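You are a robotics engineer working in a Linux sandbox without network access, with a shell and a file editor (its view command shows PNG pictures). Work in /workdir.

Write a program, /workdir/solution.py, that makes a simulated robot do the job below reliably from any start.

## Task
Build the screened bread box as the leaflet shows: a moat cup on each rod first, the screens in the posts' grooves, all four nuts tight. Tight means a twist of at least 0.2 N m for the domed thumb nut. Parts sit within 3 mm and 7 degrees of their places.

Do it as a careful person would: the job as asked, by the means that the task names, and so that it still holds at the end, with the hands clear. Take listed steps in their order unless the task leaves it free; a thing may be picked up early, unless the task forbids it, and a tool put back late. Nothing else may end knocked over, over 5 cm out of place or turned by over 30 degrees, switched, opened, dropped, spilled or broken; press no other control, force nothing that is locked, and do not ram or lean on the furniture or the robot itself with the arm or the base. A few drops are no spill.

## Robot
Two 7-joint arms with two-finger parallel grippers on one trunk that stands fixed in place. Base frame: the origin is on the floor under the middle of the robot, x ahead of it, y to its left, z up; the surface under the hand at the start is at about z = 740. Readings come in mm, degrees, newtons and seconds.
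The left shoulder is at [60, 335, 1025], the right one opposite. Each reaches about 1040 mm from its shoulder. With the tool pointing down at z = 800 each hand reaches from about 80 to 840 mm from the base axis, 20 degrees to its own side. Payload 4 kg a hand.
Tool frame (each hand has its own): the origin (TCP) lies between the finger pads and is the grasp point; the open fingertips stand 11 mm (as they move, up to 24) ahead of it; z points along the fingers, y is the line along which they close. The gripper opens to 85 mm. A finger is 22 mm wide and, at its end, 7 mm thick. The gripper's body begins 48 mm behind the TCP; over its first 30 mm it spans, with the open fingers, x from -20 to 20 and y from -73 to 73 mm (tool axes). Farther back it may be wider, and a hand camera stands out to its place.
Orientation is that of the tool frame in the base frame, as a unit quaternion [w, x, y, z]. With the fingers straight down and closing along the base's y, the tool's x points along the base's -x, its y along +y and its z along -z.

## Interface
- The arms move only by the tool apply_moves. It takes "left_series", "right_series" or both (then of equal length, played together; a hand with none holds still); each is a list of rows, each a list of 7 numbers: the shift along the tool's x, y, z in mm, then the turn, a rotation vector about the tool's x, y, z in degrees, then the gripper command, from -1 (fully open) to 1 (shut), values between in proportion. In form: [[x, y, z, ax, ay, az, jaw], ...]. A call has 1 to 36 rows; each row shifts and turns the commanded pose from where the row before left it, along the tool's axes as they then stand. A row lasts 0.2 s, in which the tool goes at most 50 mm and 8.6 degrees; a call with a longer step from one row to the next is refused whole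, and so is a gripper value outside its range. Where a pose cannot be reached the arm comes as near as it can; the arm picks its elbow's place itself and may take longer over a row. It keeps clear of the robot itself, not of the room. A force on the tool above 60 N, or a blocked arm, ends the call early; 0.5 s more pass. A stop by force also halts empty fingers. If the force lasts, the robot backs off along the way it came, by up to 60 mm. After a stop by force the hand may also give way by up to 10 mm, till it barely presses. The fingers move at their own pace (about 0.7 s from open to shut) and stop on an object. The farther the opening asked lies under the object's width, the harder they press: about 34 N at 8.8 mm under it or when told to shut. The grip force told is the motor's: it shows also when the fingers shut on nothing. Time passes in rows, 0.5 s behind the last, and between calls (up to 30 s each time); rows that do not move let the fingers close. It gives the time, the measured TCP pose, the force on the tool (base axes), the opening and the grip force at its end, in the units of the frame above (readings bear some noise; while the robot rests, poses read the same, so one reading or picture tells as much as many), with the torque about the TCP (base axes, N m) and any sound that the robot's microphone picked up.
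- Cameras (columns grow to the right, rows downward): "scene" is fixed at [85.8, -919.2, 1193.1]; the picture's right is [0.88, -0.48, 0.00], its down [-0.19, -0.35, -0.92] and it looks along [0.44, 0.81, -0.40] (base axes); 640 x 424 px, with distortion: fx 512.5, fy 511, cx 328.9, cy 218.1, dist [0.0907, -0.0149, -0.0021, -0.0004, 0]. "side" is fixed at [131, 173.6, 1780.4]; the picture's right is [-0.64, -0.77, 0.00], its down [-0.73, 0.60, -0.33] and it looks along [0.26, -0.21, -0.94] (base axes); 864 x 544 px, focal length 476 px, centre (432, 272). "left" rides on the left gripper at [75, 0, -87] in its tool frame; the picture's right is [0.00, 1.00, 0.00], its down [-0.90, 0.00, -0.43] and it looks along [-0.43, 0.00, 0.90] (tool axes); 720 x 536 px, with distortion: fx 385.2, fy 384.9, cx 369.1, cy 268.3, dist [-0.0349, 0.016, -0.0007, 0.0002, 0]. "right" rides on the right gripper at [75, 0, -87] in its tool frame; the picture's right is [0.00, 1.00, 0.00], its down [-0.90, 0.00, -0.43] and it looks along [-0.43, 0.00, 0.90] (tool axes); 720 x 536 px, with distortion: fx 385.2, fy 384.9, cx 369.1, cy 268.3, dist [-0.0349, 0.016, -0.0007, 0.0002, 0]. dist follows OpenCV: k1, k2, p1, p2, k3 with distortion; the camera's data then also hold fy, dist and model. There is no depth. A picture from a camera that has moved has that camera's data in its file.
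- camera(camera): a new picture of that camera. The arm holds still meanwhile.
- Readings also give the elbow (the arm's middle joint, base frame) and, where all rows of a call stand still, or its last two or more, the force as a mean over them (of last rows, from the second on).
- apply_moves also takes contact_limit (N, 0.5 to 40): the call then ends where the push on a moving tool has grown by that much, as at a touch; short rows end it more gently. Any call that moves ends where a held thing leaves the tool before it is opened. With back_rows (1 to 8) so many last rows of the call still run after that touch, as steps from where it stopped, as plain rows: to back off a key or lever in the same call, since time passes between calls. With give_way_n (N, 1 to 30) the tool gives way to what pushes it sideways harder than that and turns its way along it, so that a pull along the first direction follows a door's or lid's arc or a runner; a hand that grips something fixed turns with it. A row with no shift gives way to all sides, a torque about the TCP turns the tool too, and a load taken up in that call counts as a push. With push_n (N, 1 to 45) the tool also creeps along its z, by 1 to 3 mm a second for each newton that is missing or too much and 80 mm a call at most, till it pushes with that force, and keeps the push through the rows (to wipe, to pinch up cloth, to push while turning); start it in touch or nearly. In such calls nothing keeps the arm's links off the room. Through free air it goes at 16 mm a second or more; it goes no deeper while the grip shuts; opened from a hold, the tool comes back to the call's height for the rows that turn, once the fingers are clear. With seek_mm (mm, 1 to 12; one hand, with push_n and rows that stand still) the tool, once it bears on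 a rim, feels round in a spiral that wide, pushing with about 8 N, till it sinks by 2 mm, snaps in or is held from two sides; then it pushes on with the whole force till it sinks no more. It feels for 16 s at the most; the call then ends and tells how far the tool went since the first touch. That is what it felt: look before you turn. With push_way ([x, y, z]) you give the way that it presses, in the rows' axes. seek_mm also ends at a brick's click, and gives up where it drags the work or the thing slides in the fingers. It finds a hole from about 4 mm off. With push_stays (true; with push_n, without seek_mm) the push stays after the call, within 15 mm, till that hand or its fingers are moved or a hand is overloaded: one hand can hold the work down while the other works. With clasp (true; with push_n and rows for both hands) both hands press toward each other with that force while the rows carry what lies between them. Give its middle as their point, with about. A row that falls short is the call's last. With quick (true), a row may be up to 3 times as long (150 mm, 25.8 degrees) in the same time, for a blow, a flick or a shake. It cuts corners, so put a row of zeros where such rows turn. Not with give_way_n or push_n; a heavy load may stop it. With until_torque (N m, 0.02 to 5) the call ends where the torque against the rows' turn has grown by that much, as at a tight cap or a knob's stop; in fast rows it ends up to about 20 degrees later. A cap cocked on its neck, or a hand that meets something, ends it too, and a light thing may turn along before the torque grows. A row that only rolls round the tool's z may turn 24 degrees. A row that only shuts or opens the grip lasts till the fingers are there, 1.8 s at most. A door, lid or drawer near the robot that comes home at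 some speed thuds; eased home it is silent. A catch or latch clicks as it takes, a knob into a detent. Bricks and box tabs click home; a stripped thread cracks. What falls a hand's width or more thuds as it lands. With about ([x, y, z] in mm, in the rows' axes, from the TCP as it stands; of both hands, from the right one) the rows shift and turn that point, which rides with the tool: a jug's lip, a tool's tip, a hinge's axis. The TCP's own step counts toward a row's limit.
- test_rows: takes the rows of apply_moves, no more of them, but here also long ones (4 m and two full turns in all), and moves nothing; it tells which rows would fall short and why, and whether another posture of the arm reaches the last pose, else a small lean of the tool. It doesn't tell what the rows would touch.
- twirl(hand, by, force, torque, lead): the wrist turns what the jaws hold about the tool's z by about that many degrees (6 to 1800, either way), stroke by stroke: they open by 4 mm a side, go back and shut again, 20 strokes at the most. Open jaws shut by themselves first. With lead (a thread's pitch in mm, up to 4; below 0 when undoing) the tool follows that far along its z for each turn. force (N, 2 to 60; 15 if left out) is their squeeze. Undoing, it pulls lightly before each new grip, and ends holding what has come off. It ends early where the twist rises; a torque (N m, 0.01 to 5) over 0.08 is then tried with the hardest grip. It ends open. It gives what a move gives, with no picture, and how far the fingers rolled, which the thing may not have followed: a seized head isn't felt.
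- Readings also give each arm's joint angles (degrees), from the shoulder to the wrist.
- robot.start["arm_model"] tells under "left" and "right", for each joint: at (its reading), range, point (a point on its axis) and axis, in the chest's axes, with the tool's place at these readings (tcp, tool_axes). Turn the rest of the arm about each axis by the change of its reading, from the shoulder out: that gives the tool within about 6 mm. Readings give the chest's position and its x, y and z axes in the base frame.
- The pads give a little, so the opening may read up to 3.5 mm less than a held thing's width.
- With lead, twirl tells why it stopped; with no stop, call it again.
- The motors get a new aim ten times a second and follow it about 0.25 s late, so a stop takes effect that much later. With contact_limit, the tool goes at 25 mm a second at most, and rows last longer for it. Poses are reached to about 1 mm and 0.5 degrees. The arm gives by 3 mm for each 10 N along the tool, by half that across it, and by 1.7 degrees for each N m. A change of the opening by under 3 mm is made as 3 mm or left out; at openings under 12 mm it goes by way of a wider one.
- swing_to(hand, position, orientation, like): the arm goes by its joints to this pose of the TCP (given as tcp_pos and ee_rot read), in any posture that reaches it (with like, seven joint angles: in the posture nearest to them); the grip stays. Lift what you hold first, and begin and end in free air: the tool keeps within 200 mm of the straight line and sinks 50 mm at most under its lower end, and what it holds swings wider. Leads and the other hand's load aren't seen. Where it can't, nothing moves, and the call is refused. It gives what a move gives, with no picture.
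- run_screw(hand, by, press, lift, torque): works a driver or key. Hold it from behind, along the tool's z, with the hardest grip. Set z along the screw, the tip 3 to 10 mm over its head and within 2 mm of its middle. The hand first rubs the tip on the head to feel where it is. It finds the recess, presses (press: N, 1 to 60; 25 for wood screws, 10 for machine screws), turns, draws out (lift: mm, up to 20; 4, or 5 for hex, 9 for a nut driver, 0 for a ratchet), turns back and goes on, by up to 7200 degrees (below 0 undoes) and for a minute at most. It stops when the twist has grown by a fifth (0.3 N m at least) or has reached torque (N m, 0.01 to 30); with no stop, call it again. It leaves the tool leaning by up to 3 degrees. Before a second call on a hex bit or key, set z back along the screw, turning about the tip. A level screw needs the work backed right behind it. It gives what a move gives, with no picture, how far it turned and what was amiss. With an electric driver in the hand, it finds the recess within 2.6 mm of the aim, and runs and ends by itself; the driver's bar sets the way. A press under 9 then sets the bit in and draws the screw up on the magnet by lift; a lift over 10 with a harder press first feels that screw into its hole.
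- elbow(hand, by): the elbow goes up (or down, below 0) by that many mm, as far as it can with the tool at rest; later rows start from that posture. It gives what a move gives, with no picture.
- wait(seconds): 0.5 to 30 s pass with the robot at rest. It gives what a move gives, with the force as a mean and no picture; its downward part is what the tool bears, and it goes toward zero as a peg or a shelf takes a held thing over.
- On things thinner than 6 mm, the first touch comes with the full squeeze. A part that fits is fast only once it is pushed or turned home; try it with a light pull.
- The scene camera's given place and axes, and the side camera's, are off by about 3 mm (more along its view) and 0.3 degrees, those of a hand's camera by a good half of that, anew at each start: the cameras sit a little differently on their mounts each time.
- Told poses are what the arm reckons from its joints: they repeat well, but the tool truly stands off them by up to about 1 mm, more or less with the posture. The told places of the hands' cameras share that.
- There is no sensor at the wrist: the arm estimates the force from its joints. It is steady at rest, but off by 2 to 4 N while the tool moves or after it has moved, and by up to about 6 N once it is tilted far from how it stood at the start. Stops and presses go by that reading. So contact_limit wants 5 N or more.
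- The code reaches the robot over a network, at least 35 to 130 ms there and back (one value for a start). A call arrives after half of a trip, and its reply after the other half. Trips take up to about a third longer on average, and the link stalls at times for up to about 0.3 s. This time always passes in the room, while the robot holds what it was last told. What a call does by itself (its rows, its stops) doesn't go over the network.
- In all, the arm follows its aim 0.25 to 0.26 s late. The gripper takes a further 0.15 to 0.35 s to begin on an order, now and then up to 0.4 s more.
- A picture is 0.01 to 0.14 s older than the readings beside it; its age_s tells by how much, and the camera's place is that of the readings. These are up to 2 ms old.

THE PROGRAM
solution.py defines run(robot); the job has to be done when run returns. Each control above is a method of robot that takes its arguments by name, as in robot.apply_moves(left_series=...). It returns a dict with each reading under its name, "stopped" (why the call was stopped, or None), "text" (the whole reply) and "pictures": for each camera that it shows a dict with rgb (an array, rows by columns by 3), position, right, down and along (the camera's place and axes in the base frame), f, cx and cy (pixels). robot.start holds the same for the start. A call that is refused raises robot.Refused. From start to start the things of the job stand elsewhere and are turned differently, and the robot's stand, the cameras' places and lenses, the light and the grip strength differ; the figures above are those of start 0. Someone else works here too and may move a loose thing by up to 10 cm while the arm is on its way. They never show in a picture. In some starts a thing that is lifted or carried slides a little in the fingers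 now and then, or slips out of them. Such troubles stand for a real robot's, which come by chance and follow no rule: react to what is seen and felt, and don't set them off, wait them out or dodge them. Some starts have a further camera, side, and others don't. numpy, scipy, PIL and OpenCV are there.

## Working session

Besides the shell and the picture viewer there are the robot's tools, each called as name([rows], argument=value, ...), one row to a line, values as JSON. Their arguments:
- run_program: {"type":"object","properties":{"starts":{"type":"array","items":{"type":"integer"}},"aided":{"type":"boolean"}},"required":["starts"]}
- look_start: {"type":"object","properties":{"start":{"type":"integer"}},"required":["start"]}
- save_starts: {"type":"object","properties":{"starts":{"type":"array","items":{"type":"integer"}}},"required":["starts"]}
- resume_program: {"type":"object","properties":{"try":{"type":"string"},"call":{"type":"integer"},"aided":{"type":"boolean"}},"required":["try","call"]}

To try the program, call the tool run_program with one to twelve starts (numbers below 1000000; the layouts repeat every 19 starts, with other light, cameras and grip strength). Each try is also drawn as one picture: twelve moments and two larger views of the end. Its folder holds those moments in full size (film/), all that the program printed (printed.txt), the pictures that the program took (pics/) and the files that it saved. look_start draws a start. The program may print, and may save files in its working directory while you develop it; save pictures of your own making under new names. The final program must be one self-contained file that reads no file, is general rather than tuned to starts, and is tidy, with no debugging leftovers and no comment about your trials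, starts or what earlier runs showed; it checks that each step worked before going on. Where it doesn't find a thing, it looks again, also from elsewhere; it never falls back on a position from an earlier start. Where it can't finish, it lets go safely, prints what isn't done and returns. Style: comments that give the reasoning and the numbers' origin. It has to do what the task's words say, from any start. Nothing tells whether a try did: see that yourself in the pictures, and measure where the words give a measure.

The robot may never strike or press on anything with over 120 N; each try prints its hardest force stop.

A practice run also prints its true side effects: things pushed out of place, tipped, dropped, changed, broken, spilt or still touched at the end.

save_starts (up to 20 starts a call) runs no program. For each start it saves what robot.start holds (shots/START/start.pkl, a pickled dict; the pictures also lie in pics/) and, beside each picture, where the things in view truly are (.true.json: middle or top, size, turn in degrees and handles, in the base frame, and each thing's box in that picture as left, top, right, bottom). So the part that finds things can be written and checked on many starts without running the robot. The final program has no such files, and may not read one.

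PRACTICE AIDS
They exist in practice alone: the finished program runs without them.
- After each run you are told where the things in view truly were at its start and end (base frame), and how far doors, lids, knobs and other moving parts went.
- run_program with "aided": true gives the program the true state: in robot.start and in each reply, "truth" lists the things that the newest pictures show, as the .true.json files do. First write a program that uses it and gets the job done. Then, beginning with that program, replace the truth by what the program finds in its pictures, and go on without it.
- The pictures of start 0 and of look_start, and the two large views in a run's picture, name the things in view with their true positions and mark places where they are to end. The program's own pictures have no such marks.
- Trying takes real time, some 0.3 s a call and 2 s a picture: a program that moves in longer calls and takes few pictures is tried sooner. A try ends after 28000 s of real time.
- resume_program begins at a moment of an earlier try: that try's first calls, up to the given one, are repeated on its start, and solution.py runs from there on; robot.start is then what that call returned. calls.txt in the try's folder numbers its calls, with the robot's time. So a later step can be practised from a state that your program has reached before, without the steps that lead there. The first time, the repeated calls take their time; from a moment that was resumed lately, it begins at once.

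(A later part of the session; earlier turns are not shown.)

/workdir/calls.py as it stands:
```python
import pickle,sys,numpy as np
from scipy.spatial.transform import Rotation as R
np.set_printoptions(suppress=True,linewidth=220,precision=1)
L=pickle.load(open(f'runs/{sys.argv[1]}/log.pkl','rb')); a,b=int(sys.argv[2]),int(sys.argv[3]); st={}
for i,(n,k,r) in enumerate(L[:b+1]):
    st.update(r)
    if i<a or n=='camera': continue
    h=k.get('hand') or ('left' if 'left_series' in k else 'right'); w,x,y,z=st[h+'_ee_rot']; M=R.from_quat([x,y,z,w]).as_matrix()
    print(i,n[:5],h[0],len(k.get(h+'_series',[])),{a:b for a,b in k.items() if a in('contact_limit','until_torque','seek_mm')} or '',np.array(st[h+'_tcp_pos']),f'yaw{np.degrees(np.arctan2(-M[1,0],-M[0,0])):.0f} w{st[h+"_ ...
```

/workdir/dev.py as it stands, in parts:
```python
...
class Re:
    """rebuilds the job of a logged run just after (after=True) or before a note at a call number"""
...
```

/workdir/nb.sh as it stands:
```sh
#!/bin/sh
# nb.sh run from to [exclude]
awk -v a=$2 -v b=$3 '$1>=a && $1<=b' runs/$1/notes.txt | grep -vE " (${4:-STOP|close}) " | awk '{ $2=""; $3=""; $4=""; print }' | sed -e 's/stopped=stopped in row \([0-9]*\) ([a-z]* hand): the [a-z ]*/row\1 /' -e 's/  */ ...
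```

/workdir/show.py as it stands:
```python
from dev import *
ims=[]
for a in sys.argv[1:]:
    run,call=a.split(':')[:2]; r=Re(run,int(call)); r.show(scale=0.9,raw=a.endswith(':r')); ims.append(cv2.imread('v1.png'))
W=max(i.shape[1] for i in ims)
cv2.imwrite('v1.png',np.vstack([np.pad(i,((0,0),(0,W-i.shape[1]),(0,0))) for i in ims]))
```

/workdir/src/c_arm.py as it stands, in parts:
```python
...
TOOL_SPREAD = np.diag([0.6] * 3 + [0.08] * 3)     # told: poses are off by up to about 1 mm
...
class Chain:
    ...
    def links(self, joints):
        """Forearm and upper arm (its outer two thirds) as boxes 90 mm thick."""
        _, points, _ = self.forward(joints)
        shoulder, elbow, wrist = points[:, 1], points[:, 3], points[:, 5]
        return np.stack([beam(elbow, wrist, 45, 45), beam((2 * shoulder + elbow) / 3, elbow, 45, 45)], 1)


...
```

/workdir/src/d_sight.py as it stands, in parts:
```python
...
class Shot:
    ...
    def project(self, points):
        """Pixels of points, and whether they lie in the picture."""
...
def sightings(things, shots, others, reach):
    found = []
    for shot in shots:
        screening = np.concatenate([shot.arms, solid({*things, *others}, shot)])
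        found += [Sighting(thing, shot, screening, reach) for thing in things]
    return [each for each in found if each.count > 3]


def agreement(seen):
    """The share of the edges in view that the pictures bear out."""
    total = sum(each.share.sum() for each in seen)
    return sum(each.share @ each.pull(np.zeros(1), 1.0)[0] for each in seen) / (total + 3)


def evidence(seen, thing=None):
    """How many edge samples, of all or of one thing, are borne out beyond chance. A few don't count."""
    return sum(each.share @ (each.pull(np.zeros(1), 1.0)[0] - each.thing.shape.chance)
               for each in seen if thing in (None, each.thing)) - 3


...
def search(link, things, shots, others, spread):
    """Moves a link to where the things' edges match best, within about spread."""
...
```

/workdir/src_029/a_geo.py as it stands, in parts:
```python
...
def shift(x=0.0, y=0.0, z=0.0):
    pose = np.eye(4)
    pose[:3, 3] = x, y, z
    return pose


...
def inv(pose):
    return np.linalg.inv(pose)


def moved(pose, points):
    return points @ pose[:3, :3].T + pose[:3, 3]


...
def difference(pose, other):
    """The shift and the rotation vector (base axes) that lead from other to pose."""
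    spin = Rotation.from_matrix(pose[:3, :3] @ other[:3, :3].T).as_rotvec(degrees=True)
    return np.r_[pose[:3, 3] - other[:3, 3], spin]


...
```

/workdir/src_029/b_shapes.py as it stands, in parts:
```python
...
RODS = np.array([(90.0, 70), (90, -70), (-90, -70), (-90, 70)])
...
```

```bash
cd /workdir && grep -l "roof does not sit right" runs/*/notes.txt; grep -c "what=roof" runs/0[23]*/notes.txt | grep -v ":0" | wc -l; python show.py 030_start52:583:r 030_start55:626:r; cat dev.py | head -80
```

```text
runs/030_start52/notes.txt
runs/030_start55/notes.txt
22
import glob,pickle,json,time,sys,os
def note(*a,**k): pass
for _f in sorted(glob.glob('/workdir/src/*.py')): exec(compile(open(_f).read(),_f,'exec'))
np.set_printoptions(suppress=True,linewidth=170,precision=2)
KIND={'bread box plinth':PLINTH,'rimmed floor board':FLOOR,'green roof board':ROOF,'moat cup':CUP,'grooved post':POST,'long fly screen':LONG_SCREEN,'short fly screen':SHORT_SCREEN,'domed thumb nut':NUT}
class Fake:
    class Refused(Exception): pass
    def camera(s,camera): return s.reply
def replay(run,model_from=None):
    """yields (index, arms, shot, truth) for each camera call of a logged run"""
    d=f'/workdir/runs/{run}'; L=pickle.load(open(d+'/log.pkl','rb'))
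    st=dict(L[0][2])
    if 'arm_model' not in st: st['arm_model']=pickle.load(open('/workdir/shots/0/start.pkl','rb'))['arm_model']
    fk=Fake(); arms={n:Arm(fk,n,st) for n in('left','right')}
    arms['left'].other,arms['right'].other=arms['right'],arms['left']
    files={c:[f for f in sorted(glob.glob(f'{d}/pics/*_{c}.png'),key=lambda f:int(f.split('/')[-1].split('_')[0])) if '/000_' not in f] for c in arms}
    for i,(n,k,r) in enumerate(L):
        if n=='camera':
            c=k['camera']
            if c not in arms: continue
            f=files[c].pop(0); p=dict(r['pictures'][c]); p['rgb']=cv2.imread(f)[:,:,::-1].copy()
            fk.reply={'pictures':{c:p}}; sh=arms[c].look(); sh.file=f; sh.arm=arms[c]; sh.i=i
            yield i,arms,sh,r.get('truth',[])
        elif 'refused' not in r and i:
            st.update(r)
            for c,a in arms.items():
                if k.get('hand')==c or c+'_series' in k: a.link=Link(a.pose,TOOL_SPREAD)
def true_things(truths):
    T=[]
    for t in truths:
        sh=KIND[t['name']]; p=np.array([*t['centre'][:2],t['foot_top_z'][0]])
        if any(o.shape is sh and np.linalg.norm(o.pose[:3,3]-p)<12 for o in T): continue
        th=Thing(sh,upright(p,t['yaw']),sliding(sh,20,10)); th.true=th.pose; T.append(th)
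    return T
def draw(shot,seen,scale=2,box_=None):
    im=cv2.resize(shot.rgb[:,:,::-1],None,fx=scale,fy=scale,interpolation=cv2.INTER_CUBIC)
    for s in seen:
        if s.shot is not shot: continue
        m=s.pull(np.zeros(1),1.0)[0]
        for p,w in zip(s.pixels,m):
            cv2.circle(im,tuple(np.round(((p+.5)*scale-.5)*8).astype(int).tolist()),8,(0,255,0) if w>.4 else (0,0,255),-1,cv2.LINE_AA,3)
    if box_ is not None:
        x0,y0,x1,y1=[int(v*scale) for v in box_]; im=im[max(y0,0):y1,max(x0,0):x1]
    return im
def draw_boxes(shot,boxes,im,scale=2,col=(255,0,255)):
    for b in boxes:
        for ax in range(3):
            o=[a for a in range(3) if a!=ax]
            for s1 in(1,-1):
                for s2 in(1,-1):
                    P=b[0]+s1*b[1+o[0]]*b[4,o[0]]+s2*b[1+o[1]]*b[4,o[1]]+np.linspace(-1,1,12)[:,None]*b[1+ax]*b[4,ax]
                    px,ok=shot.project(P)
                    for j in range(11):
                        if ok[j] and ok[j+1]: cv2.line(im,tuple((px[j]*scale).astype(int).tolist()),tuple((px[j+1]*scale).astype(int).tolist()),col,1,cv2.LINE_AA)
    return im
SURVEYS=[r.split('/')[-1] for r in sorted(glob.glob('/workdir/runs/01[89]_*'))]
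def survey_data(run):
    R=list(replay(run)); return R[0][1],[r[2] for r in R],true_things([t for r in R for t in r[3]])
SH={s.name:s for s in [*KIND.values(),FALLEN_POST]}
class Re:
    """rebuilds the job of a logged run just after (after=True) or before a note at a call number"""
    def __init__(s,run,call,after=True,tag=None):
        d=f'/workdir/runs/{run}'; L=s.L=pickle.load(open(d+'/log.pkl','rb')); S=pickle.load(open(d+'/snap.pkl','rb'))
        k=[i for i,x in enumerate(S) if x['call']==call and tag in(None,x['tag'])][0]; now=S[k]; sn=now if after else S[k-1]
        fk=Fake(); fk.start=dict(L[0][2]); job=s.job=Job(fk); st=job.arms[0].state; arms={a.name:a for a in job.arms}
        for a,m in zip(job.arms,sn['mounts']): a.mount=Link(m,MOUNT_SPREAD/6)
        job.fixtures=sn['fixtures'] if isinstance(sn['fixtures'],dict) else {'all':sn['fixtures']}; job.things=[]
        for j,(n,p,c) in enumerate(sn['things']):
            t=Thing(SH[n],p,sliding(SH[n],2,2)); job.things.append(t)
            if n=='plinth': job.plinth=t
            elif c=='plinth': t.carrier=job.plinth; t.link=Link(inv(job.plinth.pose)@p,spread_of(.7,1))
            if now['things'][j][2] in arms:
                c=now['things'][j][2]; t.carrier=arms[c]; src=sn if sn['things'][j][2]==c else now
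                lp=inv(src['tools'][c=='right'])@src['things'][j][1]; t.link=Link(lp,spread_of((3,.7,3),(1.5,3,1.5),inv(lp)))
                if 'expected' in now: t.link.expected=now['expected'][j]
        s.part=job.things[now['part']] if now['part'] is not None else None
        files={c:[f for f in sorted(glob.glob(f'{d}/pics/*_{c}.png'),key=lambda f:int(f.split('/')[-1].split('_')[0])) if '/000_' not in f] for c in arms}
        pics=[]; n=len(now['cams'])
        for i,(nm,kw,r) in enumerate(L[:call+1]):
            if nm=='camera': pics.append((kw['camera'],r,files[kw['camera']].pop(0)))
```

View /workdir/v1.png

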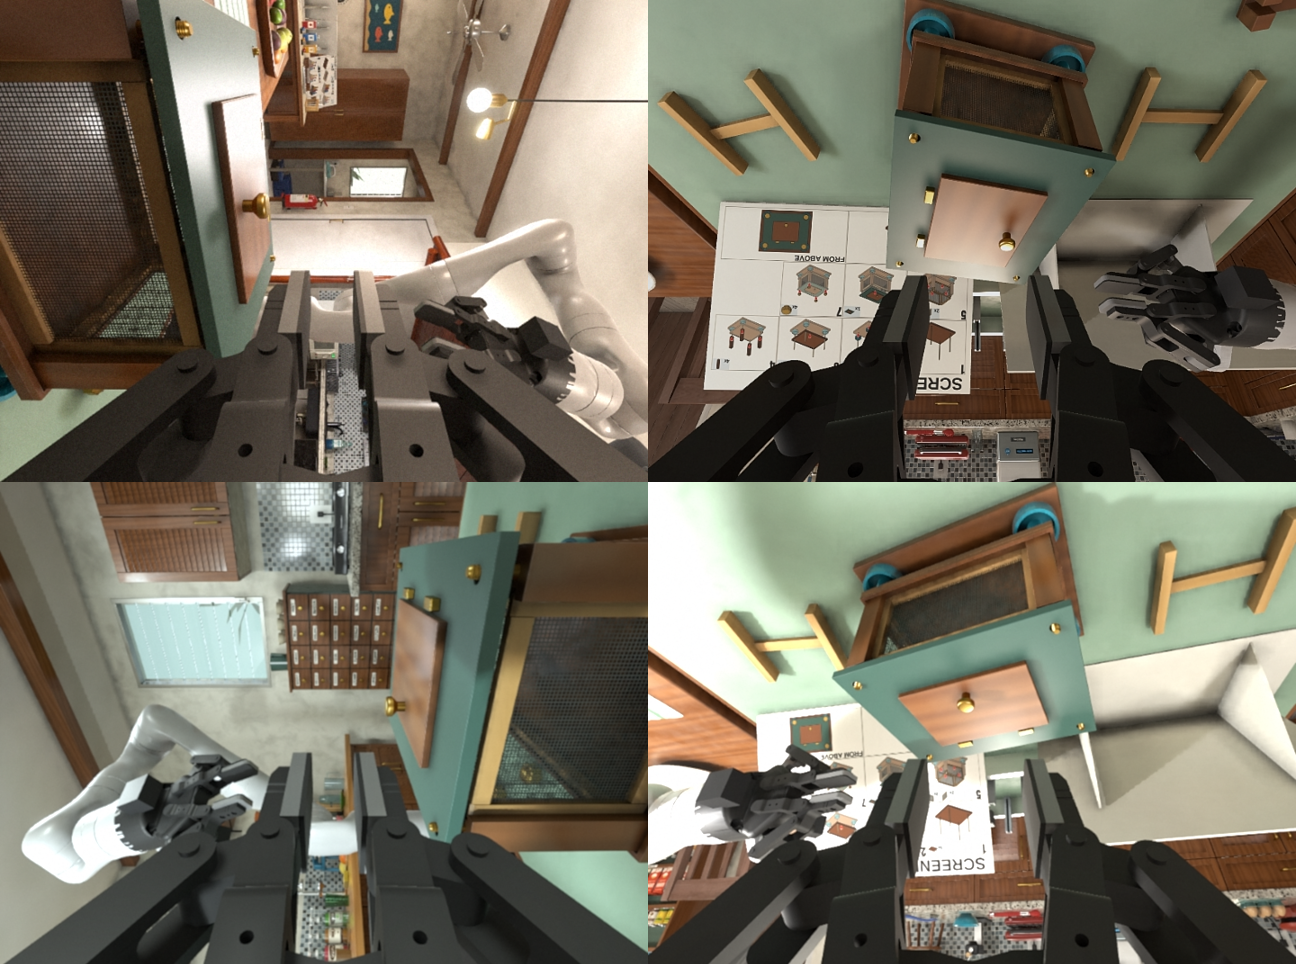

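```bash
cd /workdir && python - <<'E'
from dev import *
ims=[]
for run,call in (('030_start52',583),('030_start55',626)):
    r=Re(run,call)
    for s in r.shots:
        P=r.job.plinth.pose
        row=[]
        for rod in RODS:
            px,ok=s.project(moved(P,np.array([*rod,172.]))[None])
            x,y=px[0].astype(int)
            im=np.pad(s.rgb,((200,200),(200,200),(0,0)))[y+200-35:y+200+35,x+200-35:x+200+35,::-1]
            row.append(cv2.resize(im,(315,315),interpolation=cv2.INTER_CUBIC) if im.shape[:2]==(70,70) else np.zeros((315,315,3),np.uint8))
        ims.append(np.hstack(row))
cv2.imwrite('v1.png',np.vstack(ims))
E
grep -A3 -i "roof" runs/030_start52/*.txt | grep -i "true\|middle" | head; ls runs/030_start52
```

```text
calls.txt
film
film.png
log.pkl
notes.txt
pics
printed.txt
snap.pkl
solution.py
```

View /workdir/v1.png

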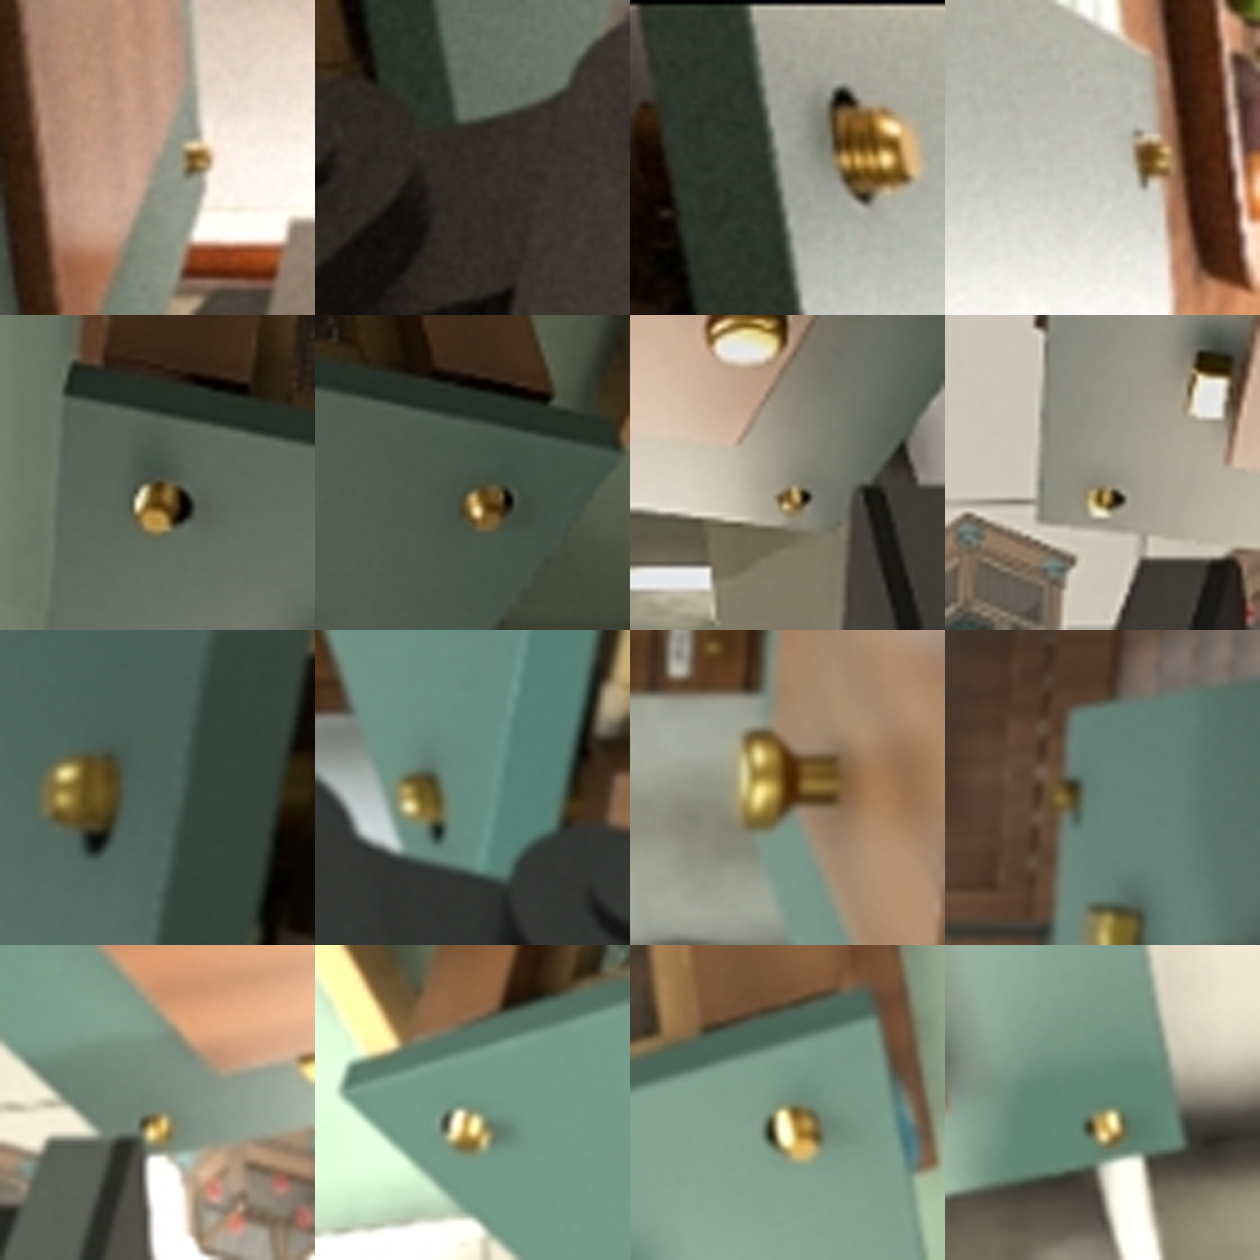

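```bash
cd /workdir && W=170 sh nb.sh 030_start47 335 445 STOP; python calls.py 030_start47 345 375; ls exp; cat rec.py | head -60
```

```text
335 measure match=[59, 0.64, 208, 0.68] built=[0.64, 0.68] at=[459. 6.6 912.4] tilt=8.0
335 line miss=[-0.95 20.93 6.34 7.96 -0.15 0.11] offset=21.75
338 measure match=[47, 0.72, 213, 0.68] built=[0.63, 0.69] at=[458.9 7.7 906.7] tilt=12.6
338 line miss=[-0.94 22.31 0.78 12.6 0.84 0.03] offset=24.34
341 measure match=[54, 0.7, 205, 0.67] built=[0.61, 0.67] at=[460.3 2.8 909.1] tilt=9.8
341 line miss=[ 0.56 17.37 3.1 9.79 -0.1 0.26] offset=18.61
345 measure match=[77, 0.62, 227, 0.25] built=[0.67, 0.67] at=[455.5 -23.4 880.8] tilt=2.8
345 down height=84.9 row6 =[2.0, 0.3, 0.3]
349 measure match=[167, 0.59, 221, 0.22] built=[0.69, 0.67] at=[462.9 -28.5 868.4] tilt=2.1
349 down slid=72.3 row6 =[0.8, -0.4, 0.7]
353 measure match=[131, 0.56, 249, 0.23] built=[0.7, 0.67] at=[457.5 -33.8 846.7] tilt=2.5
353 down slid=50.7 row5 =[0.9, -1.3, 0.7]
357 measure match=[132, 0.59, 228, 0.25] built=[0.7, 0.68] at=[459.5 -31.3 838.9] tilt=0.8
357 down slid=42.9 row4 =[0.1, -1.8, 0.7]
361 measure match=[126, 0.63, 190, 0.21] built=[0.69, 0.67] at=[470.6 -16.2 830.2] tilt=6.4
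361 down slid=34.2 row9 =[1.3, -2.9, 1.3]
365 measure match=[118, 0.62, 185, 0.21] built=[0.69, 0.67] at=[470.8 -15.5 831. ] tilt=6.8
365 down slid=35.1 row5 =[2.3, -0.5, 3.5]
369 measure match=[163, 0.65, 180, 0.19] built=[0.68, 0.66] at=[470.4 -17.5 837.1] tilt=5.4
369 down slid=41.1 row5 =[-0.1, -3.3, 3.0]
369 trouble what=the long screen catches 41 mm over its seat
404 survey plint530,-13,-89 floor531,-13,-89 post462,-104,1 post603,-101,92 post458,76,-86 post598,79,-179 cup602,-101,-59 cup463,-104,-59 cup598,78,-89 cup459,75,-89 roo
404 way what=long screen arm=right at=[405. 296. 746.] seat=0 to=[600. -11. 796.] worth=-20
406 trouble what=the right hand did not arrive: [ 0.5 3.5 19.4 1.3 -1.3 0. ]
437 survey plint530,-13,-89 floor531,-13,-89 post462,-104,1 post603,-101,92 post458,76,-86 post598,79,-179 cup602,-101,-59 cup462,-104,-59 cup598,79,-89 cup459,75,-89 roo
437 way what=long screen arm=left at=[405. 296. 746.] seat=0 to=[600. -11. 796.] worth=-20
441 close near=['plin', 66, 0.36, 'floo', 92, 0.48, 'post', 115, 0.54, 'post', 5, 0.45, 'post', 16, 0.46, 'cup', 84, 0.49, 'cup', 113, 0.11, 'roof', 7, 0.17, 'long', 88, 
441 trouble what=a cup is no longer where it was
346 apply l 18 {'contact_limit': 12} [460.  -16.8 989.7] yaw91 w5.5 [-0.  0. -0.] stopped in row 5 (left hand): the force on the tool changed  
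347 apply l 33 {'contact_limit': 8} [459.5 -17.4 983.4] yaw90 w5.5 [ 1. -0.  1.] stopped in row 6 (left hand): the force on the tool changed  
350 apply l 15 {'contact_limit': 12} [459.6 -18.4 974.7] yaw90 w5.5 [ 1.  1. -2.] stopped in row 6 (left hand): the force on the tool changed  
351 apply l 28 {'contact_limit': 9} [459.6 -19.2 971.6] yaw90 w5.5 [ 1. -1.  1.] stopped in row 5 (left hand): the force on the tool changed  
354 apply l 10 {'contact_limit': 12} [459.8 -19.1 970.7] yaw90 w5.5 [ 4. -1.  2.] stopped in row 4 (left hand): the force on the tool changed  
355 apply l 22 {'contact_limit': 10} [459.5 -19.4 970.2] yaw89 w5.5 [ 0. -2.  1.] stopped in row 4 (left hand): the force on the tool changed  
358 apply l 8 {'contact_limit': 12} [459.8 -18.4 967.8] yaw88 w5.5 [ 2.  0. -1.] stopped in row 4 (left hand): the force on the tool changed  
359 apply l 18 {'contact_limit': 11} [460.5 -17.3 955.5] yaw87 w5.5 [ 1. -3.  1.] stopped in row 9 (left hand): the force on the tool changed  
362 apply l 6 {'contact_limit': 12} [461.  -18.1 955.1] yaw87 w5.5 [ 0. -1.  3.] stopped in row 4 (left hand): the force on the tool changed  
363 apply l 15 {'contact_limit': 12} [461.3 -19.6 954.6] yaw87 w5.5 [ 2. -0.  4.] stopped in row 5 (left hand): the force on the tool changed  
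366 apply l 6 {'contact_limit': 12} [461.9 -20.2 955.1] yaw88 w6.0 [ 2. -0.  3.] stopped in row 4 (left hand): the force on the tool changed  
367 apply l 15 {'contact_limit': 13} [462.9 -21.8 954.9] yaw88 w6.0 [-0. -3.  3.] stopped in row 5 (left hand): the force on the tool changed  
370 apply l 18 {'contact_limit': 20} [ 458.9  -15.9 1057.1] yaw88 w6.0 [ 1. -0. -2.]  
371 swing r 0  [ 425.  -498.7 1116.3] yaw155 w35.5 [-0. -1.  1.]  
372 apply l 17  [ 437.6  282.8 1055.4] yaw68 w6.0 [ 1. -2. -2.]  
373 apply l 35 {'contact_limit': 6} [437.3 282.5 864.7] yaw68 w6.0 [0. 2. 0.] stopped in row 34 (left hand): the force on the tool changed 
374 apply l 3 {'contact_limit': 6} [438.  282.2 862.8] yaw68 w19.9 [-1.  0.  0.] stopped in row 3 (left hand): the force on the tool changed  
375 apply l 7 {'contact_limit': 6} [437.  282.1 900.3] yaw68 w19.9 [ 1.  2. -3.]  
cup.py
cup2.py
drop.py
floor.py
floor2.py
nut.py
post.py
scr.py
stop.py
survey.py
tight.py
trunk.py

# ---- development recorder (not part of the final program) ----
import pickle as _pk, time as _tm, traceback as _tb
np.set_printoptions(suppress=True,linewidth=200,precision=2)
_KIND={'bread box plinth':PLINTH,'rimmed floor board':FLOOR,'green roof board':ROOF,'moat cup':CUP,'grooved post':POST,'long fly screen':LONG_SCREEN,'short fly screen':SHORT_SCREEN,'domed thumb nut':NUT}
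_R=None; _NOTES=[]; _SNAP=[]
class _Rec:
    def __init__(s,r):
        s._r=r; s.start=r.start; s.Refused=r.Refused; s.log=[('start',{},s._slim(r.start))]; s.clock=0; s.npic=0
    def _slim(s,d):
        d=dict(d); d['pictures']={c:{k:v for k,v in p.items() if k!='rgb'} for c,p in d.get('pictures',{}).items()}; return d
    def __getattr__(s,n):
        f=getattr(s._r,n)
        def g(*a,**k):
            try: r=f(*a,**k)
            except s.Refused as e:
                s.log.append((n,k,{'refused':str(e)})); note('refused',n=n,why=str(e)[:100]); raise
            s.log.append((n,k,s._slim(r))); s.clock=r.get('clock',s.clock); s.npic+=n=='camera'
            if r.get('stopped') and 'as much as was asked' not in r['stopped'] and 'torque grew' not in r['stopped']: note('STOP',why=r['stopped'][:150])
            return r
        return g
def _true(shots_n,thing):
    best=None
    for n,k,r in _R.log[-shots_n:]:
        for t in r.get('truth',[]):
            if _KIND.get(t['name']) is (POST if thing.shape is FALLEN_POST else thing.shape):
                d=np.array(t['centre'])-moved(thing.pose,np.array([0,0,thing.shape.height/2]))
                if best is None or np.linalg.norm(d)<np.linalg.norm(best[0]): best=d,t
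    return best
def note(tag,job=None,shots=(),part=None,**k):
    txt=' '.join(f'{a}={b}' for a,b in k.items()).replace('np.float64','').replace('np.float32','')
    if part is not None:
        txt+=f' at={part.pose[:3,3].round(1)} tilt={tilt_of(part.pose):.1f}'
        t,p=_true(len(shots),part),_true(len(shots),job.plinth)
        if t: txt+=f' true-est={t[0][:2].round(1)} foot={t[1]["foot_top_z"][0]}'
        if p: txt+=f' plinth={p[0][:2].round(1)}'
    elif tag=='survey':
        txt+=' '.join(f"{t.shape.name[:5]}({t.pose[0,3]:.0f},{t.pose[1,3]:.0f},{yaw_of(t.pose):.0f})" for t in job.things)
    if job is not None:
        _SNAP.append(dict(tag=tag,call=len(_R.log)-1,pic=_R.npic,part=job.things.index(part) if part in job.things else None,
            things=[(t.shape.name,t.pose,getattr(t.carrier,'name',t.carrier and 'plinth')) for t in job.things],fixtures=dict(job.fixtures),expected=[t.link.expected for t in job.things],
            cams=[s.pose for s in shots],mounts=[a.mount.pose for a in job.arms],tools=[a.link.pose for a in job.arms]))
    _NOTES.append(f'{len(_R.log)-1:4d} p{_R.npic} t{_R.clock:.0f} c{_tm.process_time():.0f} {tag} {txt}')
_run=run
def run(robot):
    global _R
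    _R=r=_Rec(robot)
    try: _run(r)
    except Exception: _NOTES.append(_tb.format_exc()); print(_tb.format_exc()[-300:])
    finally:
        open('notes.txt','w').write('\n'.join(_NOTES)+'\n'); _pk.dump(r.log,open('log.pkl','wb')); _pk.dump(_SNAP,open('snap.pkl','wb'))
```

```bash
cd /workdir && W=200 sh nb.sh 030_start47 255 336 STOP; python show.py 030_start47:332 030_start47:335 030_start47:345
```

```text
258 close near=['roof', 185, 0.68, 'post', 324, 0.69, 'post', 174, 0.61] at=[ 429.6 -298.5 739.9] tilt=0.1
264 measure match=[322, 0.57] built=[0.0] at=[ 430.6 -297.5 953.7] tilt=0.9
264 sunk mm=0.0
268 measure match=[316, 0.62, 132, 0.59] built=[0.68, 0.65] at=[ 465.3 -106.7 953.2] tilt=0.4
271 measure match=[317, 0.58, 169, 0.52] built=[0.66, 0.65] at=[ 465.2 -107.6 925.3] tilt=0.5
271 line miss=[-0.02 -0.45 -0.48 -0.49 -0.09 0.01] offset=0.49
274 measure match=[322, 0.56, 164, 0.49] built=[0.67, 0.65] at=[ 465.1 -107.6 902.8] tilt=0.5
274 down height=107.0  force=[0.4, 1.2, 2.4]
278 measure match=[312, 0.5, 135, 0.43] built=[0.66, 0.63] at=[ 465.4 -106.6 796. ] tilt=0.5
278 down slid=-0.0  force=[-0.4, 0.6, 3.8]
284 measure match=[321, 0.65, 173, 0.44] built=[0.68, 0.64] at=[ 465.1 -107.5 795.7] tilt=0.1
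284 seated miss=[-0. -0.1 -0.1] turned=0.0 tilt=0.1
284 way what=post arm=right at=[ 408. -411. 740.] seat=2 to=[459. 72. 796.] worth=-19
288 close near=['roof', 9, 0.63, 'post', 157, 0.79] at=[ 407.1 -411.3 739.9] tilt=0.1
294 measure match=[147, 0.8] built=[0.0] at=[ 406.5 -410.7 953.4] tilt=0.8
294 sunk mm=0.0
298 measure match=[150, 0.68, 206, 0.75] built=[0.66, 0.64] at=[458.1 72.6 955.3] tilt=0.1
301 measure match=[147, 0.7, 225, 0.71] built=[0.67, 0.63] at=[457.8 73.8 926.4] tilt=0.2
301 line miss=[-0.41 0.35 0.25 0.1 0.03 0.38] offset=0.64
305 measure match=[150, 0.68, 222, 0.72] built=[0.69, 0.64] at=[457.3 74.3 909.5] tilt=0.3
305 down height=113.3 row3 =[0.4, -2.1, 2.7]
308 measure match=[150, 0.65, 227, 0.65] built=[0.72, 0.62] at=[457.4 75.3 829.2] tilt=0.4
308 down felt=33.1
312 measure match=[134, 0.59, 204, 0.64] built=[0.69, 0.62] at=[458. 74.9 796.1] tilt=0.3
312 down slid=0.0  force=[-1.3, 1.0, 2.0]
318 measure match=[140, 0.56, 261, 0.71] built=[0.69, 0.62] at=[457.4 75.6 796. ] tilt=0.4
318 seated miss=[ 0. -0.3 -0.1] turned=0.5 tilt=0.4
318 way what=long screen arm=left at=[436. 283. 746.] seat=1 to=[460. -14. 796.] worth=-17
322 close near=['plin', 5, 0.05, 'long', 88, 0.72, 'long', 168, 0.6, 'shor', 181, 0.65, 'shor', 163, 0.58, 'nut', 9, 0.5] at=[436.6 283.4 745.9] tilt=0.5
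328 measure match=[121, 0.56] built=[0.0] at=[433.8 275.7 943.7] tilt=4.3
328 sunk mm=8.5
332 measure match=[66, 0.55, 166, 0.56] built=[0.67, 0.69] at=[460.9 -25.6 960.7] tilt=0.5
335 measure match=[59, 0.64, 208, 0.68] built=[0.64, 0.68] at=[459. 6.6 912.4] tilt=8.0
335 line miss=[-0.95 20.93 6.34 7.96 -0.15 0.11] offset=21.75
```

View /workdir/v1.png

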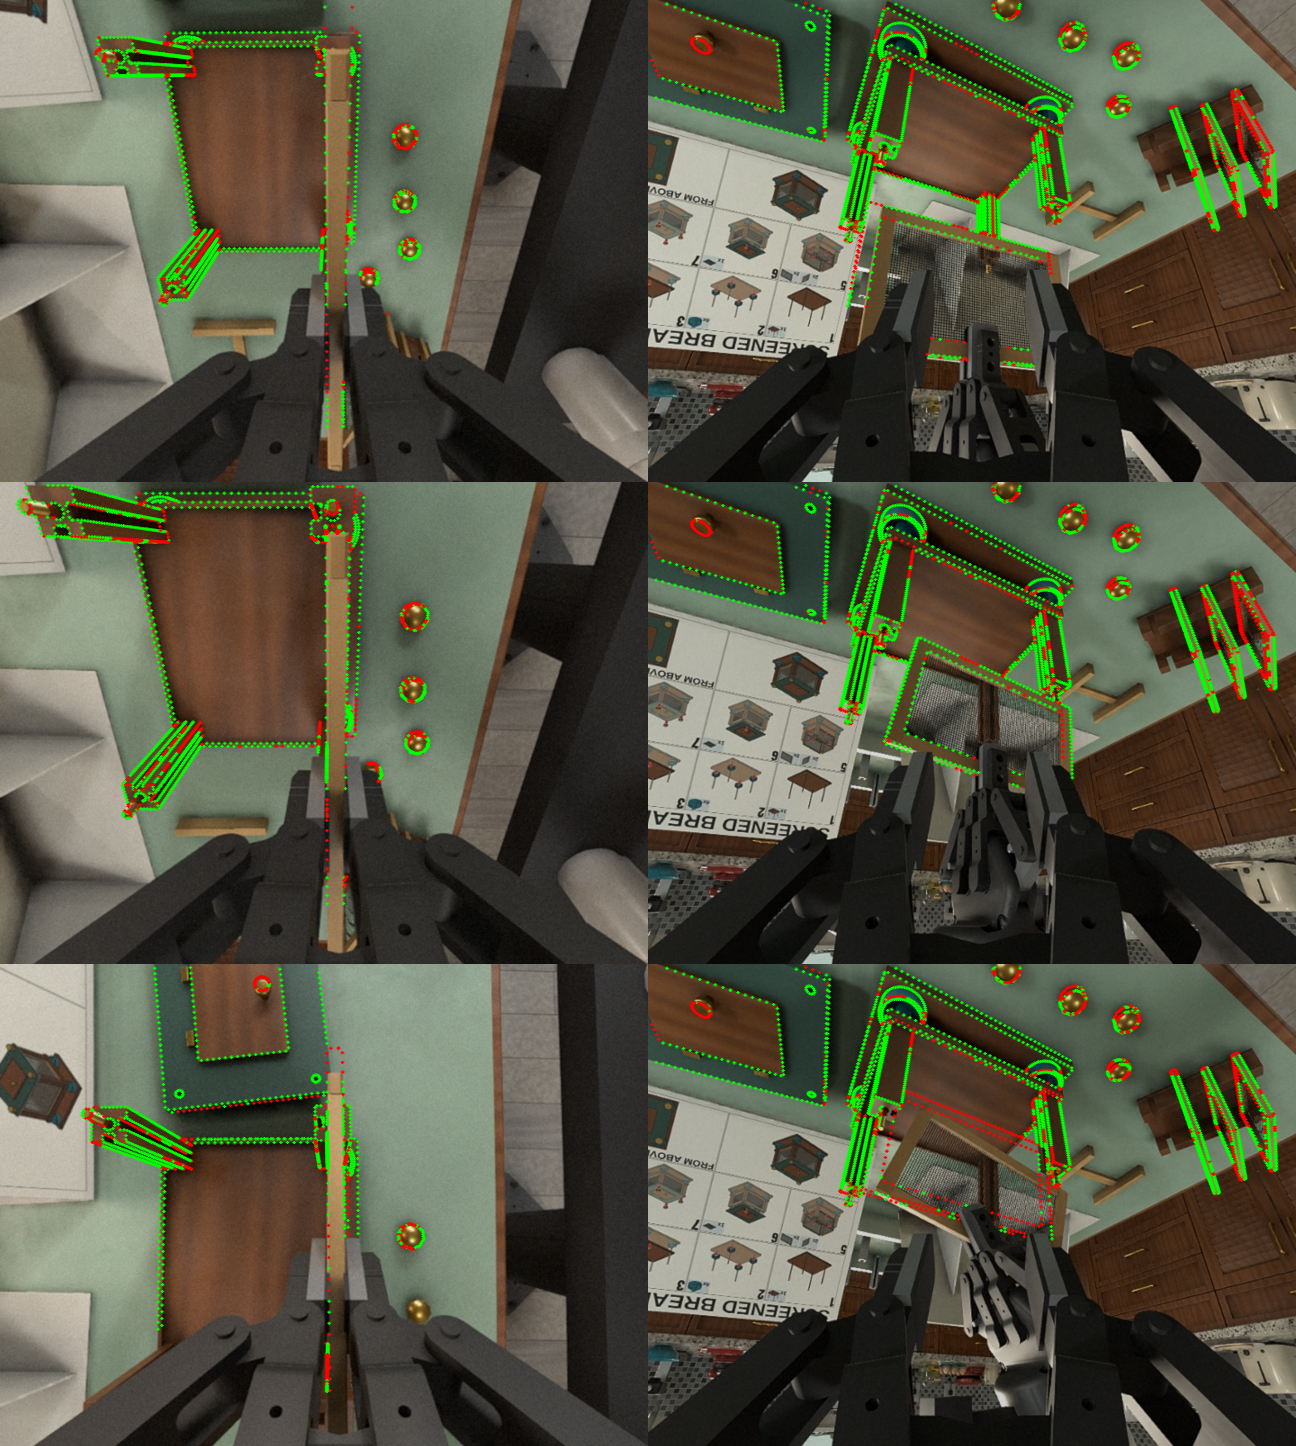

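```bash
cd /workdir && sed -n 80,110p dev.py; cat > t.py <<'E'
from dev import *
r=Re('030_start47',332,after=False)
job,part,shots=r.job,r.part,r.shots
built=job.built()
for shot in shots: search(shot.links[0], built, [shot], job.things, TOOL_SPREAD)
link=part.link; print('exp',inv(link.expected)[:3,3]); print(difference(inv(link.expected)@link.pose,np.eye(4)))
st=[link.pose,link.expected]+[link.expected@shift(z=-s) for s in (8,16,24,32)]+[link.expected@shift(s) for s in (-10,10)]
for p in st:
    link.pose=p; search(link,[part],shots,job.things,link.spread)
    seen=sightings([part],shots,job.things,3); n=sum(e.share.sum() for e in seen)+1
    print(difference(inv(link.expected)@link.pose,np.eye(4)).round(1),round(evidence(seen)/np.sqrt(n),2),round(agreement(seen),2),[(s.count,round(agreement([s]),2)) for s in seen])
E
python t.py
```

```text
            if nm=='camera': pics.append((kw['camera'],r,files[kw['camera']].pop(0)))
            elif i and 'refused' not in r: st.update(r)
        for a in job.arms: a.aim=a.pose; a.link=Link(a.pose,TOOL_SPREAD)
        s.shots=[]; s.truth=[]; s.pics=pics[-n:]; s.fk=fk
        for c,r,f in s.pics: s.shots.append(s.look(c)); s.truth+=r.get('truth',[])
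        s.eyes=[arms[c] for c,_,_ in s.pics]
        if after:
            for a,p in zip(job.arms,sn['tools']): a.link.pose=p
    def look(s,name):
        c,r,f=[p for p in s.pics if p[0]==name][0]
        p=dict(r['pictures'][c]); p['rgb']=cv2.imread(f)[:,:,::-1].copy(); s.fk.reply={'pictures':{c:p}}
        sh=Arm.look([a for a in s.job.arms if a.name==c][0]); sh.file=f; return sh
    def live(s):
        for a in s.job.arms: a.look=(lambda n:lambda:s.last.append(s.look(n)) or s.last[-1])(a.name)
        s.last=[]
    def show(s,out='v1.png',scale=1.3,shots=None,raw=False):
        shots=shots or s.shots; seen=sightings(s.job.things,shots,[],3)
        im=np.hstack([draw(x,[] if raw else seen,scale) for x in shots]); cv2.imwrite(out,im); return seen
exp [ -0.   0. 104.]
[-8.38  0.28 -8.5  -0.06  4.42  0.21]
[-11.1  -1.9  -0.6  -1.    0.6  -0.1] 5.06 0.59 [(193, np.float64(0.61)), (167, np.float64(0.56))]
[ 0.  -0.2  0.2 -0.1  0.  -0.1] 4.68 0.63 [(61, np.float64(0.56)), (164, np.float64(0.64))]
[ 0.1 -1.  -0.2 -0.6  0.  -0.1] 4.65 0.62 [(63, np.float64(0.58)), (165, np.float64(0.63))]
[ -0.1   0.8 -15.6   0.2   0.2  -0.1] 2.95 0.48 [(71, np.float64(0.55)), (184, np.float64(0.44))]
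[  0.    3.7 -26.    1.7  -0.2   0.1] 2.65 0.45 [(79, np.float64(0.48)), (207, np.float64(0.43))]
[  1.   -1.9 -30.4  -1.4  -0.8   0.3] 4.23 0.51 [(247, np.float64(0.58)), (216, np.float64(0.43))]
[-11.3  -0.9  -0.2  -0.5   0.4  -0.1] 4.13 0.58 [(71, np.float64(0.57)), (165, np.float64(0.57))]
[12.2 -1.3 -0.5 -0.7  0.1 -0.1] 3.64 0.55 [(114, np.float64(0.51)), (161, np.float64(0.55))]
```

```bash
cd /workdir && W=150 sh nb.sh 030_start41 515 600 | grep -v survey; echo; W=150 sh nb.sh 030_start68 405 480 | grep -v survey
```

```text
516 measure match=[187, 0.61] built=[0.66] at=[ 497.7 -145.4 795.6] tilt=0.4
516 turned by=2.0
517 way what=short screen arm=right at=[358. 269. 746.] seat=1 to=[572. 33. 796.] worth=-11
527 measure match=[42, 0.64] built=[0.0] at=[358.6 270.7 952.4] tilt=0.2
527 sunk mm=0.9
531 measure match=[42, 0.68, 121, 0.63] built=[0.57, 0.54] at=[572. 32.4 955.5] tilt=0.4
534 measure match=[42, 0.71, 180, 0.6] built=[0.57, 0.55] at=[572.8 31.1 905.2] tilt=0.6
534 line miss=[ 0.33 -1.71 -0.72 -0.62 -0.03 0.2 ] offset=1.96
537 measure match=[42, 0.72, 179, 0.58] built=[0.56, 0.54] at=[572.8 32.2 906. ] tilt=0.1
537 line miss=[ 0.26 -0.67 -0.01 -0.01 -0.13 -0.28] offset=1.01
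540 measure match=[42, 0.77, 201, 0.57] built=[0.55, 0.55] at=[572.5 32.2 881.8] tilt=0.6
540 down height=85.9  force=[-0.8, 1.5, 1.1]
544 measure match=[42, 0.74, 147, 0.68] built=[0.56, 0.58] at=[569.5 32.4 795.9] tilt=0.5
544 down slid=0.1  force=[-0.3, 0.2, 1.5]
549 measure match=[111, 0.84, 175, 0.73] built=[0.57, 0.56] at=[569.5 32.6 796.1] tilt=0.4
549 trouble what=the short screen does not sit right
578 doubtful match=0.58 at=[571.8 34.2 794.9] tilt=0.4
578 seated miss=[-2. 0.5 0.1] turned=0.4 tilt=0.2
578 way what=square arm=right at=[ 639. -148. 796.] grip=6 turned=-1.9
581 measure match=[214, 0.47] built=[0.64] at=[ 638.4 -148.1 795.8] tilt=0.1
581 turned by=0.2
582 way what=square arm=right at=[ 498. -145. 796.] grip=1 turned=1.8
586 measure match=[187, 0.62] built=[0.64] at=[ 497.6 -145.9 795.7] tilt=0.3
586 turned by=1.9
587 way what=square arm=left at=[502. 34. 796.] grip=1 turned=0.1
591 measure match=[178, 0.52] built=[0.59] at=[503.6 35. 795.7] tilt=0.2
591 turned by=0.9
592 way what=square arm=right at=[644. 32. 796.] grip=8 turned=-1.8
596 measure match=[200, 0.53] built=[0.67] at=[642.3 30.2 795.6] tilt=0.1
596 turned by=-2.3

405 measure match=[199, 0.38] built=[0.57] at=[545.3 -79.2 795.9] tilt=0.2
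405 turned by=0.2
406 way what=long screen arm=right at=[374. 270. 746.] seat=1 to=[405. 10. 796.] worth=-11
415 measure match=[94, 0.62] built=[0.0] at=[373.2 269.4 951.9] tilt=0.6
415 sunk mm=0.2
419 measure match=[88, 0.52, 189, 0.64] built=[0.64, 0.66] at=[406.3 12. 952.3] tilt=0.4
422 measure match=[87, 0.65, 211, 0.67] built=[0.61, 0.68] at=[406.9 10.3 904.6] tilt=0.1
422 line miss=[ 0.91 0.2 -1.35 0.03 -0.11 0.42] offset=1.53
425 measure match=[89, 0.63, 209, 0.66] built=[0.61, 0.67] at=[406.7 10.5 905.8] tilt=0.2
425 line miss=[ 0.62 0.47 -0.01 0.08 -0.15 -0.21] offset=1.04
428 measure match=[89, 0.68, 185, 0.72] built=[0.61, 0.66] at=[406. 9.7 883. ] tilt=0.3
428 down height=87.2  force=[0.2, 0.7, 0.3]
432 measure match=[71, 0.65, 73, 0.78] built=[0.6, 0.66] at=[406.4 7.7 794.1] tilt=0.8
432 down slid=-1.8  force=[-1.4, -1.2, 5.7]
437 measure match=[117, 0.84, 157, 0.72] built=[0.61, 0.68] at=[408.4 10.5 795.8] tilt=1.1
437 trouble what=the long screen does not sit right
466 doubtful match=0.66 at=[406.5 10.7 796.1] tilt=0.5
466 seated miss=[-0.7 1.4 0.4] turned=0.0 tilt=0.6
466 way what=short screen arm=right at=[305. 261. 746.] seat=0 to=[475. -80. 796.] worth=-17
476 measure match=[47, 0.59] built=[0.0] at=[304.9 265. 949.1] tilt=1.6
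476 sunk mm=4.0
480 measure match=[44, 0.6, 103, 0.8] built=[0.56, 0.71] at=[476.8 -81.1 958.1] tilt=0.7
```

```bash
cd /workdir && cat > stat.py <<'E'
import re,glob,pickle,numpy as np,collections,sys
D=collections.defaultdict(list)
for d in sorted(glob.glob('runs/030_*')+glob.glob('runs/029_*')):
    what=None
    for l in open(d+'/notes.txt'):
        m=re.search(r'way what=(.*?) arm',l)
        if m and m[1]!='over': what=m[1]
        m=re.search(r'measure match=(\[.*?\]) built=(\[.*?\])',l)
        if m:
            M=eval(m[1]); B=eval(m[2])
            for k,(n,a) in enumerate(M): D[what,len(M),k].append((a,n,d[5:],int(l.split()[0])))
for k in sorted(D,key=str):
    v=sorted(D[k]); a=np.array([x[0] for x in v]); print(k,len(v),np.percentile(a,[1,5,50]).round(2),[x for x in v if x[2]!='030_start47'][:3])
E
mv stat.py stats1.py; python stats1.py
```

```text
('cup', 1, 0) 71 [0.56 0.58 0.67] [(0.55, 153, '030_start43', 167), (0.57, 185, '030_start55', 41), (0.57, 188, '030_start43', 70)]
('cup', 2, 0) 317 [0.48 0.53 0.67] [(0.18, 140, '029_start49', 55), (0.47, 183, '030_start44', 114), (0.48, 158, '030_start41', 114)]
('cup', 2, 1) 317 [0.25 0.5  0.68] [(0.07, 149, '029_start49', 55), (0.21, 177, '029_start54', 200), (0.21, 181, '029_start54', 196)]
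('fallen post', 1, 0) 2 [0.74 0.74 0.74] [(0.74, 100, '030_start53', 361), (0.74, 104, '030_start53', 363)]
('floor board', 1, 0) 23 [0.52 0.57 0.67] [(0.51, 56, '029_start45', 174), (0.57, 49, '029_start48', 178), (0.59, 46, '030_start52', 205)]
('floor board', 2, 0) 109 [0.48 0.53 0.64] [(0.47, 49, '029_start45', 217), (0.48, 62, '029_start45', 205), (0.49, 47, '030_start39', 185)]
('floor board', 2, 1) 109 [0.43 0.5  0.64] [(0.41, 297, '030_start43', 233), (0.43, 288, '030_start55', 179), (0.46, 63, '029_start48', 183)]
('floor board', 3, 0) 2 [0.62 0.62 0.64] [(0.62, 205, '030_start52', 198), (0.66, 202, '030_start50', 203)]
('floor board', 3, 1) 2 [0.65 0.66 0.73] [(0.65, 58, '030_start52', 198), (0.81, 44, '030_start50', 203)]
('floor board', 3, 2) 2 [0.71 0.71 0.72] [(0.71, 66, '030_start52', 198), (0.73, 83, '030_start50', 203)]
('long screen', 1, 0) 32 [0.33 0.48 0.64] [(0.54, 51, '030_start55', 381), (0.54, 66, '030_start46', 396), (0.56, 51, '030_start43', 471)]
('long screen', 2, 0) 219 [0.37 0.47 0.64] [(0.43, 42, '030_start55', 385), (0.45, 42, '030_start43', 478), (0.45, 91, '029_start54', 459)]
('long screen', 2, 1) 219 [0.21 0.49 0.67] [(0.42, 198, '029_start48', 400), (0.43, 198, '029_start48', 406), (0.49, 87, '030_start53', 465)]
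('nut', 1, 0) 51 [0.33 0.36 0.5 ] [(0.32, 73, '030_start43', 689), (0.34, 112, '030_start43', 639), (0.35, 100, '030_start41', 695)]
('nut', 2, 0) 199 [0.29 0.33 0.49] [(0.28, 108, '030_start43', 649), (0.29, 72, '030_start43', 674), (0.29, 77, '030_start43', 671)]
('nut', 2, 1) 199 [0.22 0.25 0.43] [(0.1, 18, '029_start48', 660), (0.2, 110, '030_start43', 727), (0.22, 110, '030_start43', 724)]
('post', 1, 0) 74 [0.53 0.56 0.7 ] [(0.52, 317, '029_start45', 269), (0.54, 313, '030_start43', 395), (0.55, 317, '030_start41', 302)]
('post', 2, 0) 336 [0.38 0.48 0.63] [(0.36, 298, '029_start45', 283), (0.37, 314, '030_start43', 406), (0.37, 324, '029_start45', 279)]
('post', 2, 1) 336 [0.34 0.41 0.64] [(0.21, 94, '029_start48', 312), (0.26, 132, '030_start68', 323), (0.29, 143, '030_start68', 319)]
('roof', 1, 0) 20 [0.36 0.38 0.52] [(0.36, 95, '030_start53', 599), (0.38, 70, '030_start44', 524), (0.48, 87, '029_start45', 531)]
('roof', 2, 0) 70 [0.37 0.43 0.56] [(0.29, 111, '030_start55', 535), (0.4, 67, '030_start55', 608), (0.4, 67, '030_start55', 620)]
('roof', 2, 1) 70 [0.35 0.51 0.66] [(0.16, 286, '030_start55', 535), (0.43, 71, '029_start45', 524), (0.46, 82, '029_start48', 527)]
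('roof', 3, 0) 2 [0.56 0.56 0.57] [(0.56, 222, '030_start52', 554), (0.59, 242, '030_start55', 597)]
('roof', 3, 1) 2 [0.57 0.57 0.61] [(0.57, 91, '030_start55', 597), (0.65, 190, '030_start52', 554)]
('roof', 3, 2) 2 [0.59 0.59 0.6 ] [(0.59, 72, '030_start52', 554), (0.6, 87, '030_start55', 597)]
('short screen', 1, 0) 29 [0.53 0.59 0.63] [(0.51, 34, '029_start48', 487), (0.59, 45, '029_start45', 448), (0.59, 47, '030_start43', 503)]
('short screen', 2, 0) 250 [0.49 0.56 0.68] [(0.46, 40, '029_start48', 491), (0.49, 33, '029_start45', 490), (0.49, 33, '029_start48', 494)]
('short screen', 2, 1) 250 [0.51 0.56 0.68] [(0.4, 86, '029_start48', 472), (0.43, 155, '029_start45', 455), (0.51, 97, '029_start45', 497)]
('square', 1, 0) 95 [0.37 0.4  0.55] [(0.37, 194, '030_start68', 399), (0.38, 199, '030_start68', 405), (0.4, 191, '030_start43', 540)]
('strokes', 1, 0) 49 [0.36 0.43 0.54] [(0.36, 85, '029_start45', 915), (0.37, 77, '030_start43', 956), (0.42, 74, '030_start41', 1098)]
('strokes', 2, 0) 48 [0.39 0.43 0.54] [(0.39, 91, '030_start43', 837), (0.4, 91, '030_start41', 1243), (0.42, 84, '029_start45', 910)]
('strokes', 2, 1) 48 [0.37 0.42 0.52] [(0.35, 89, '030_start43', 1057), (0.4, 90, '030_start43', 837), (0.42, 76, '029_start54', 1250)]
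```

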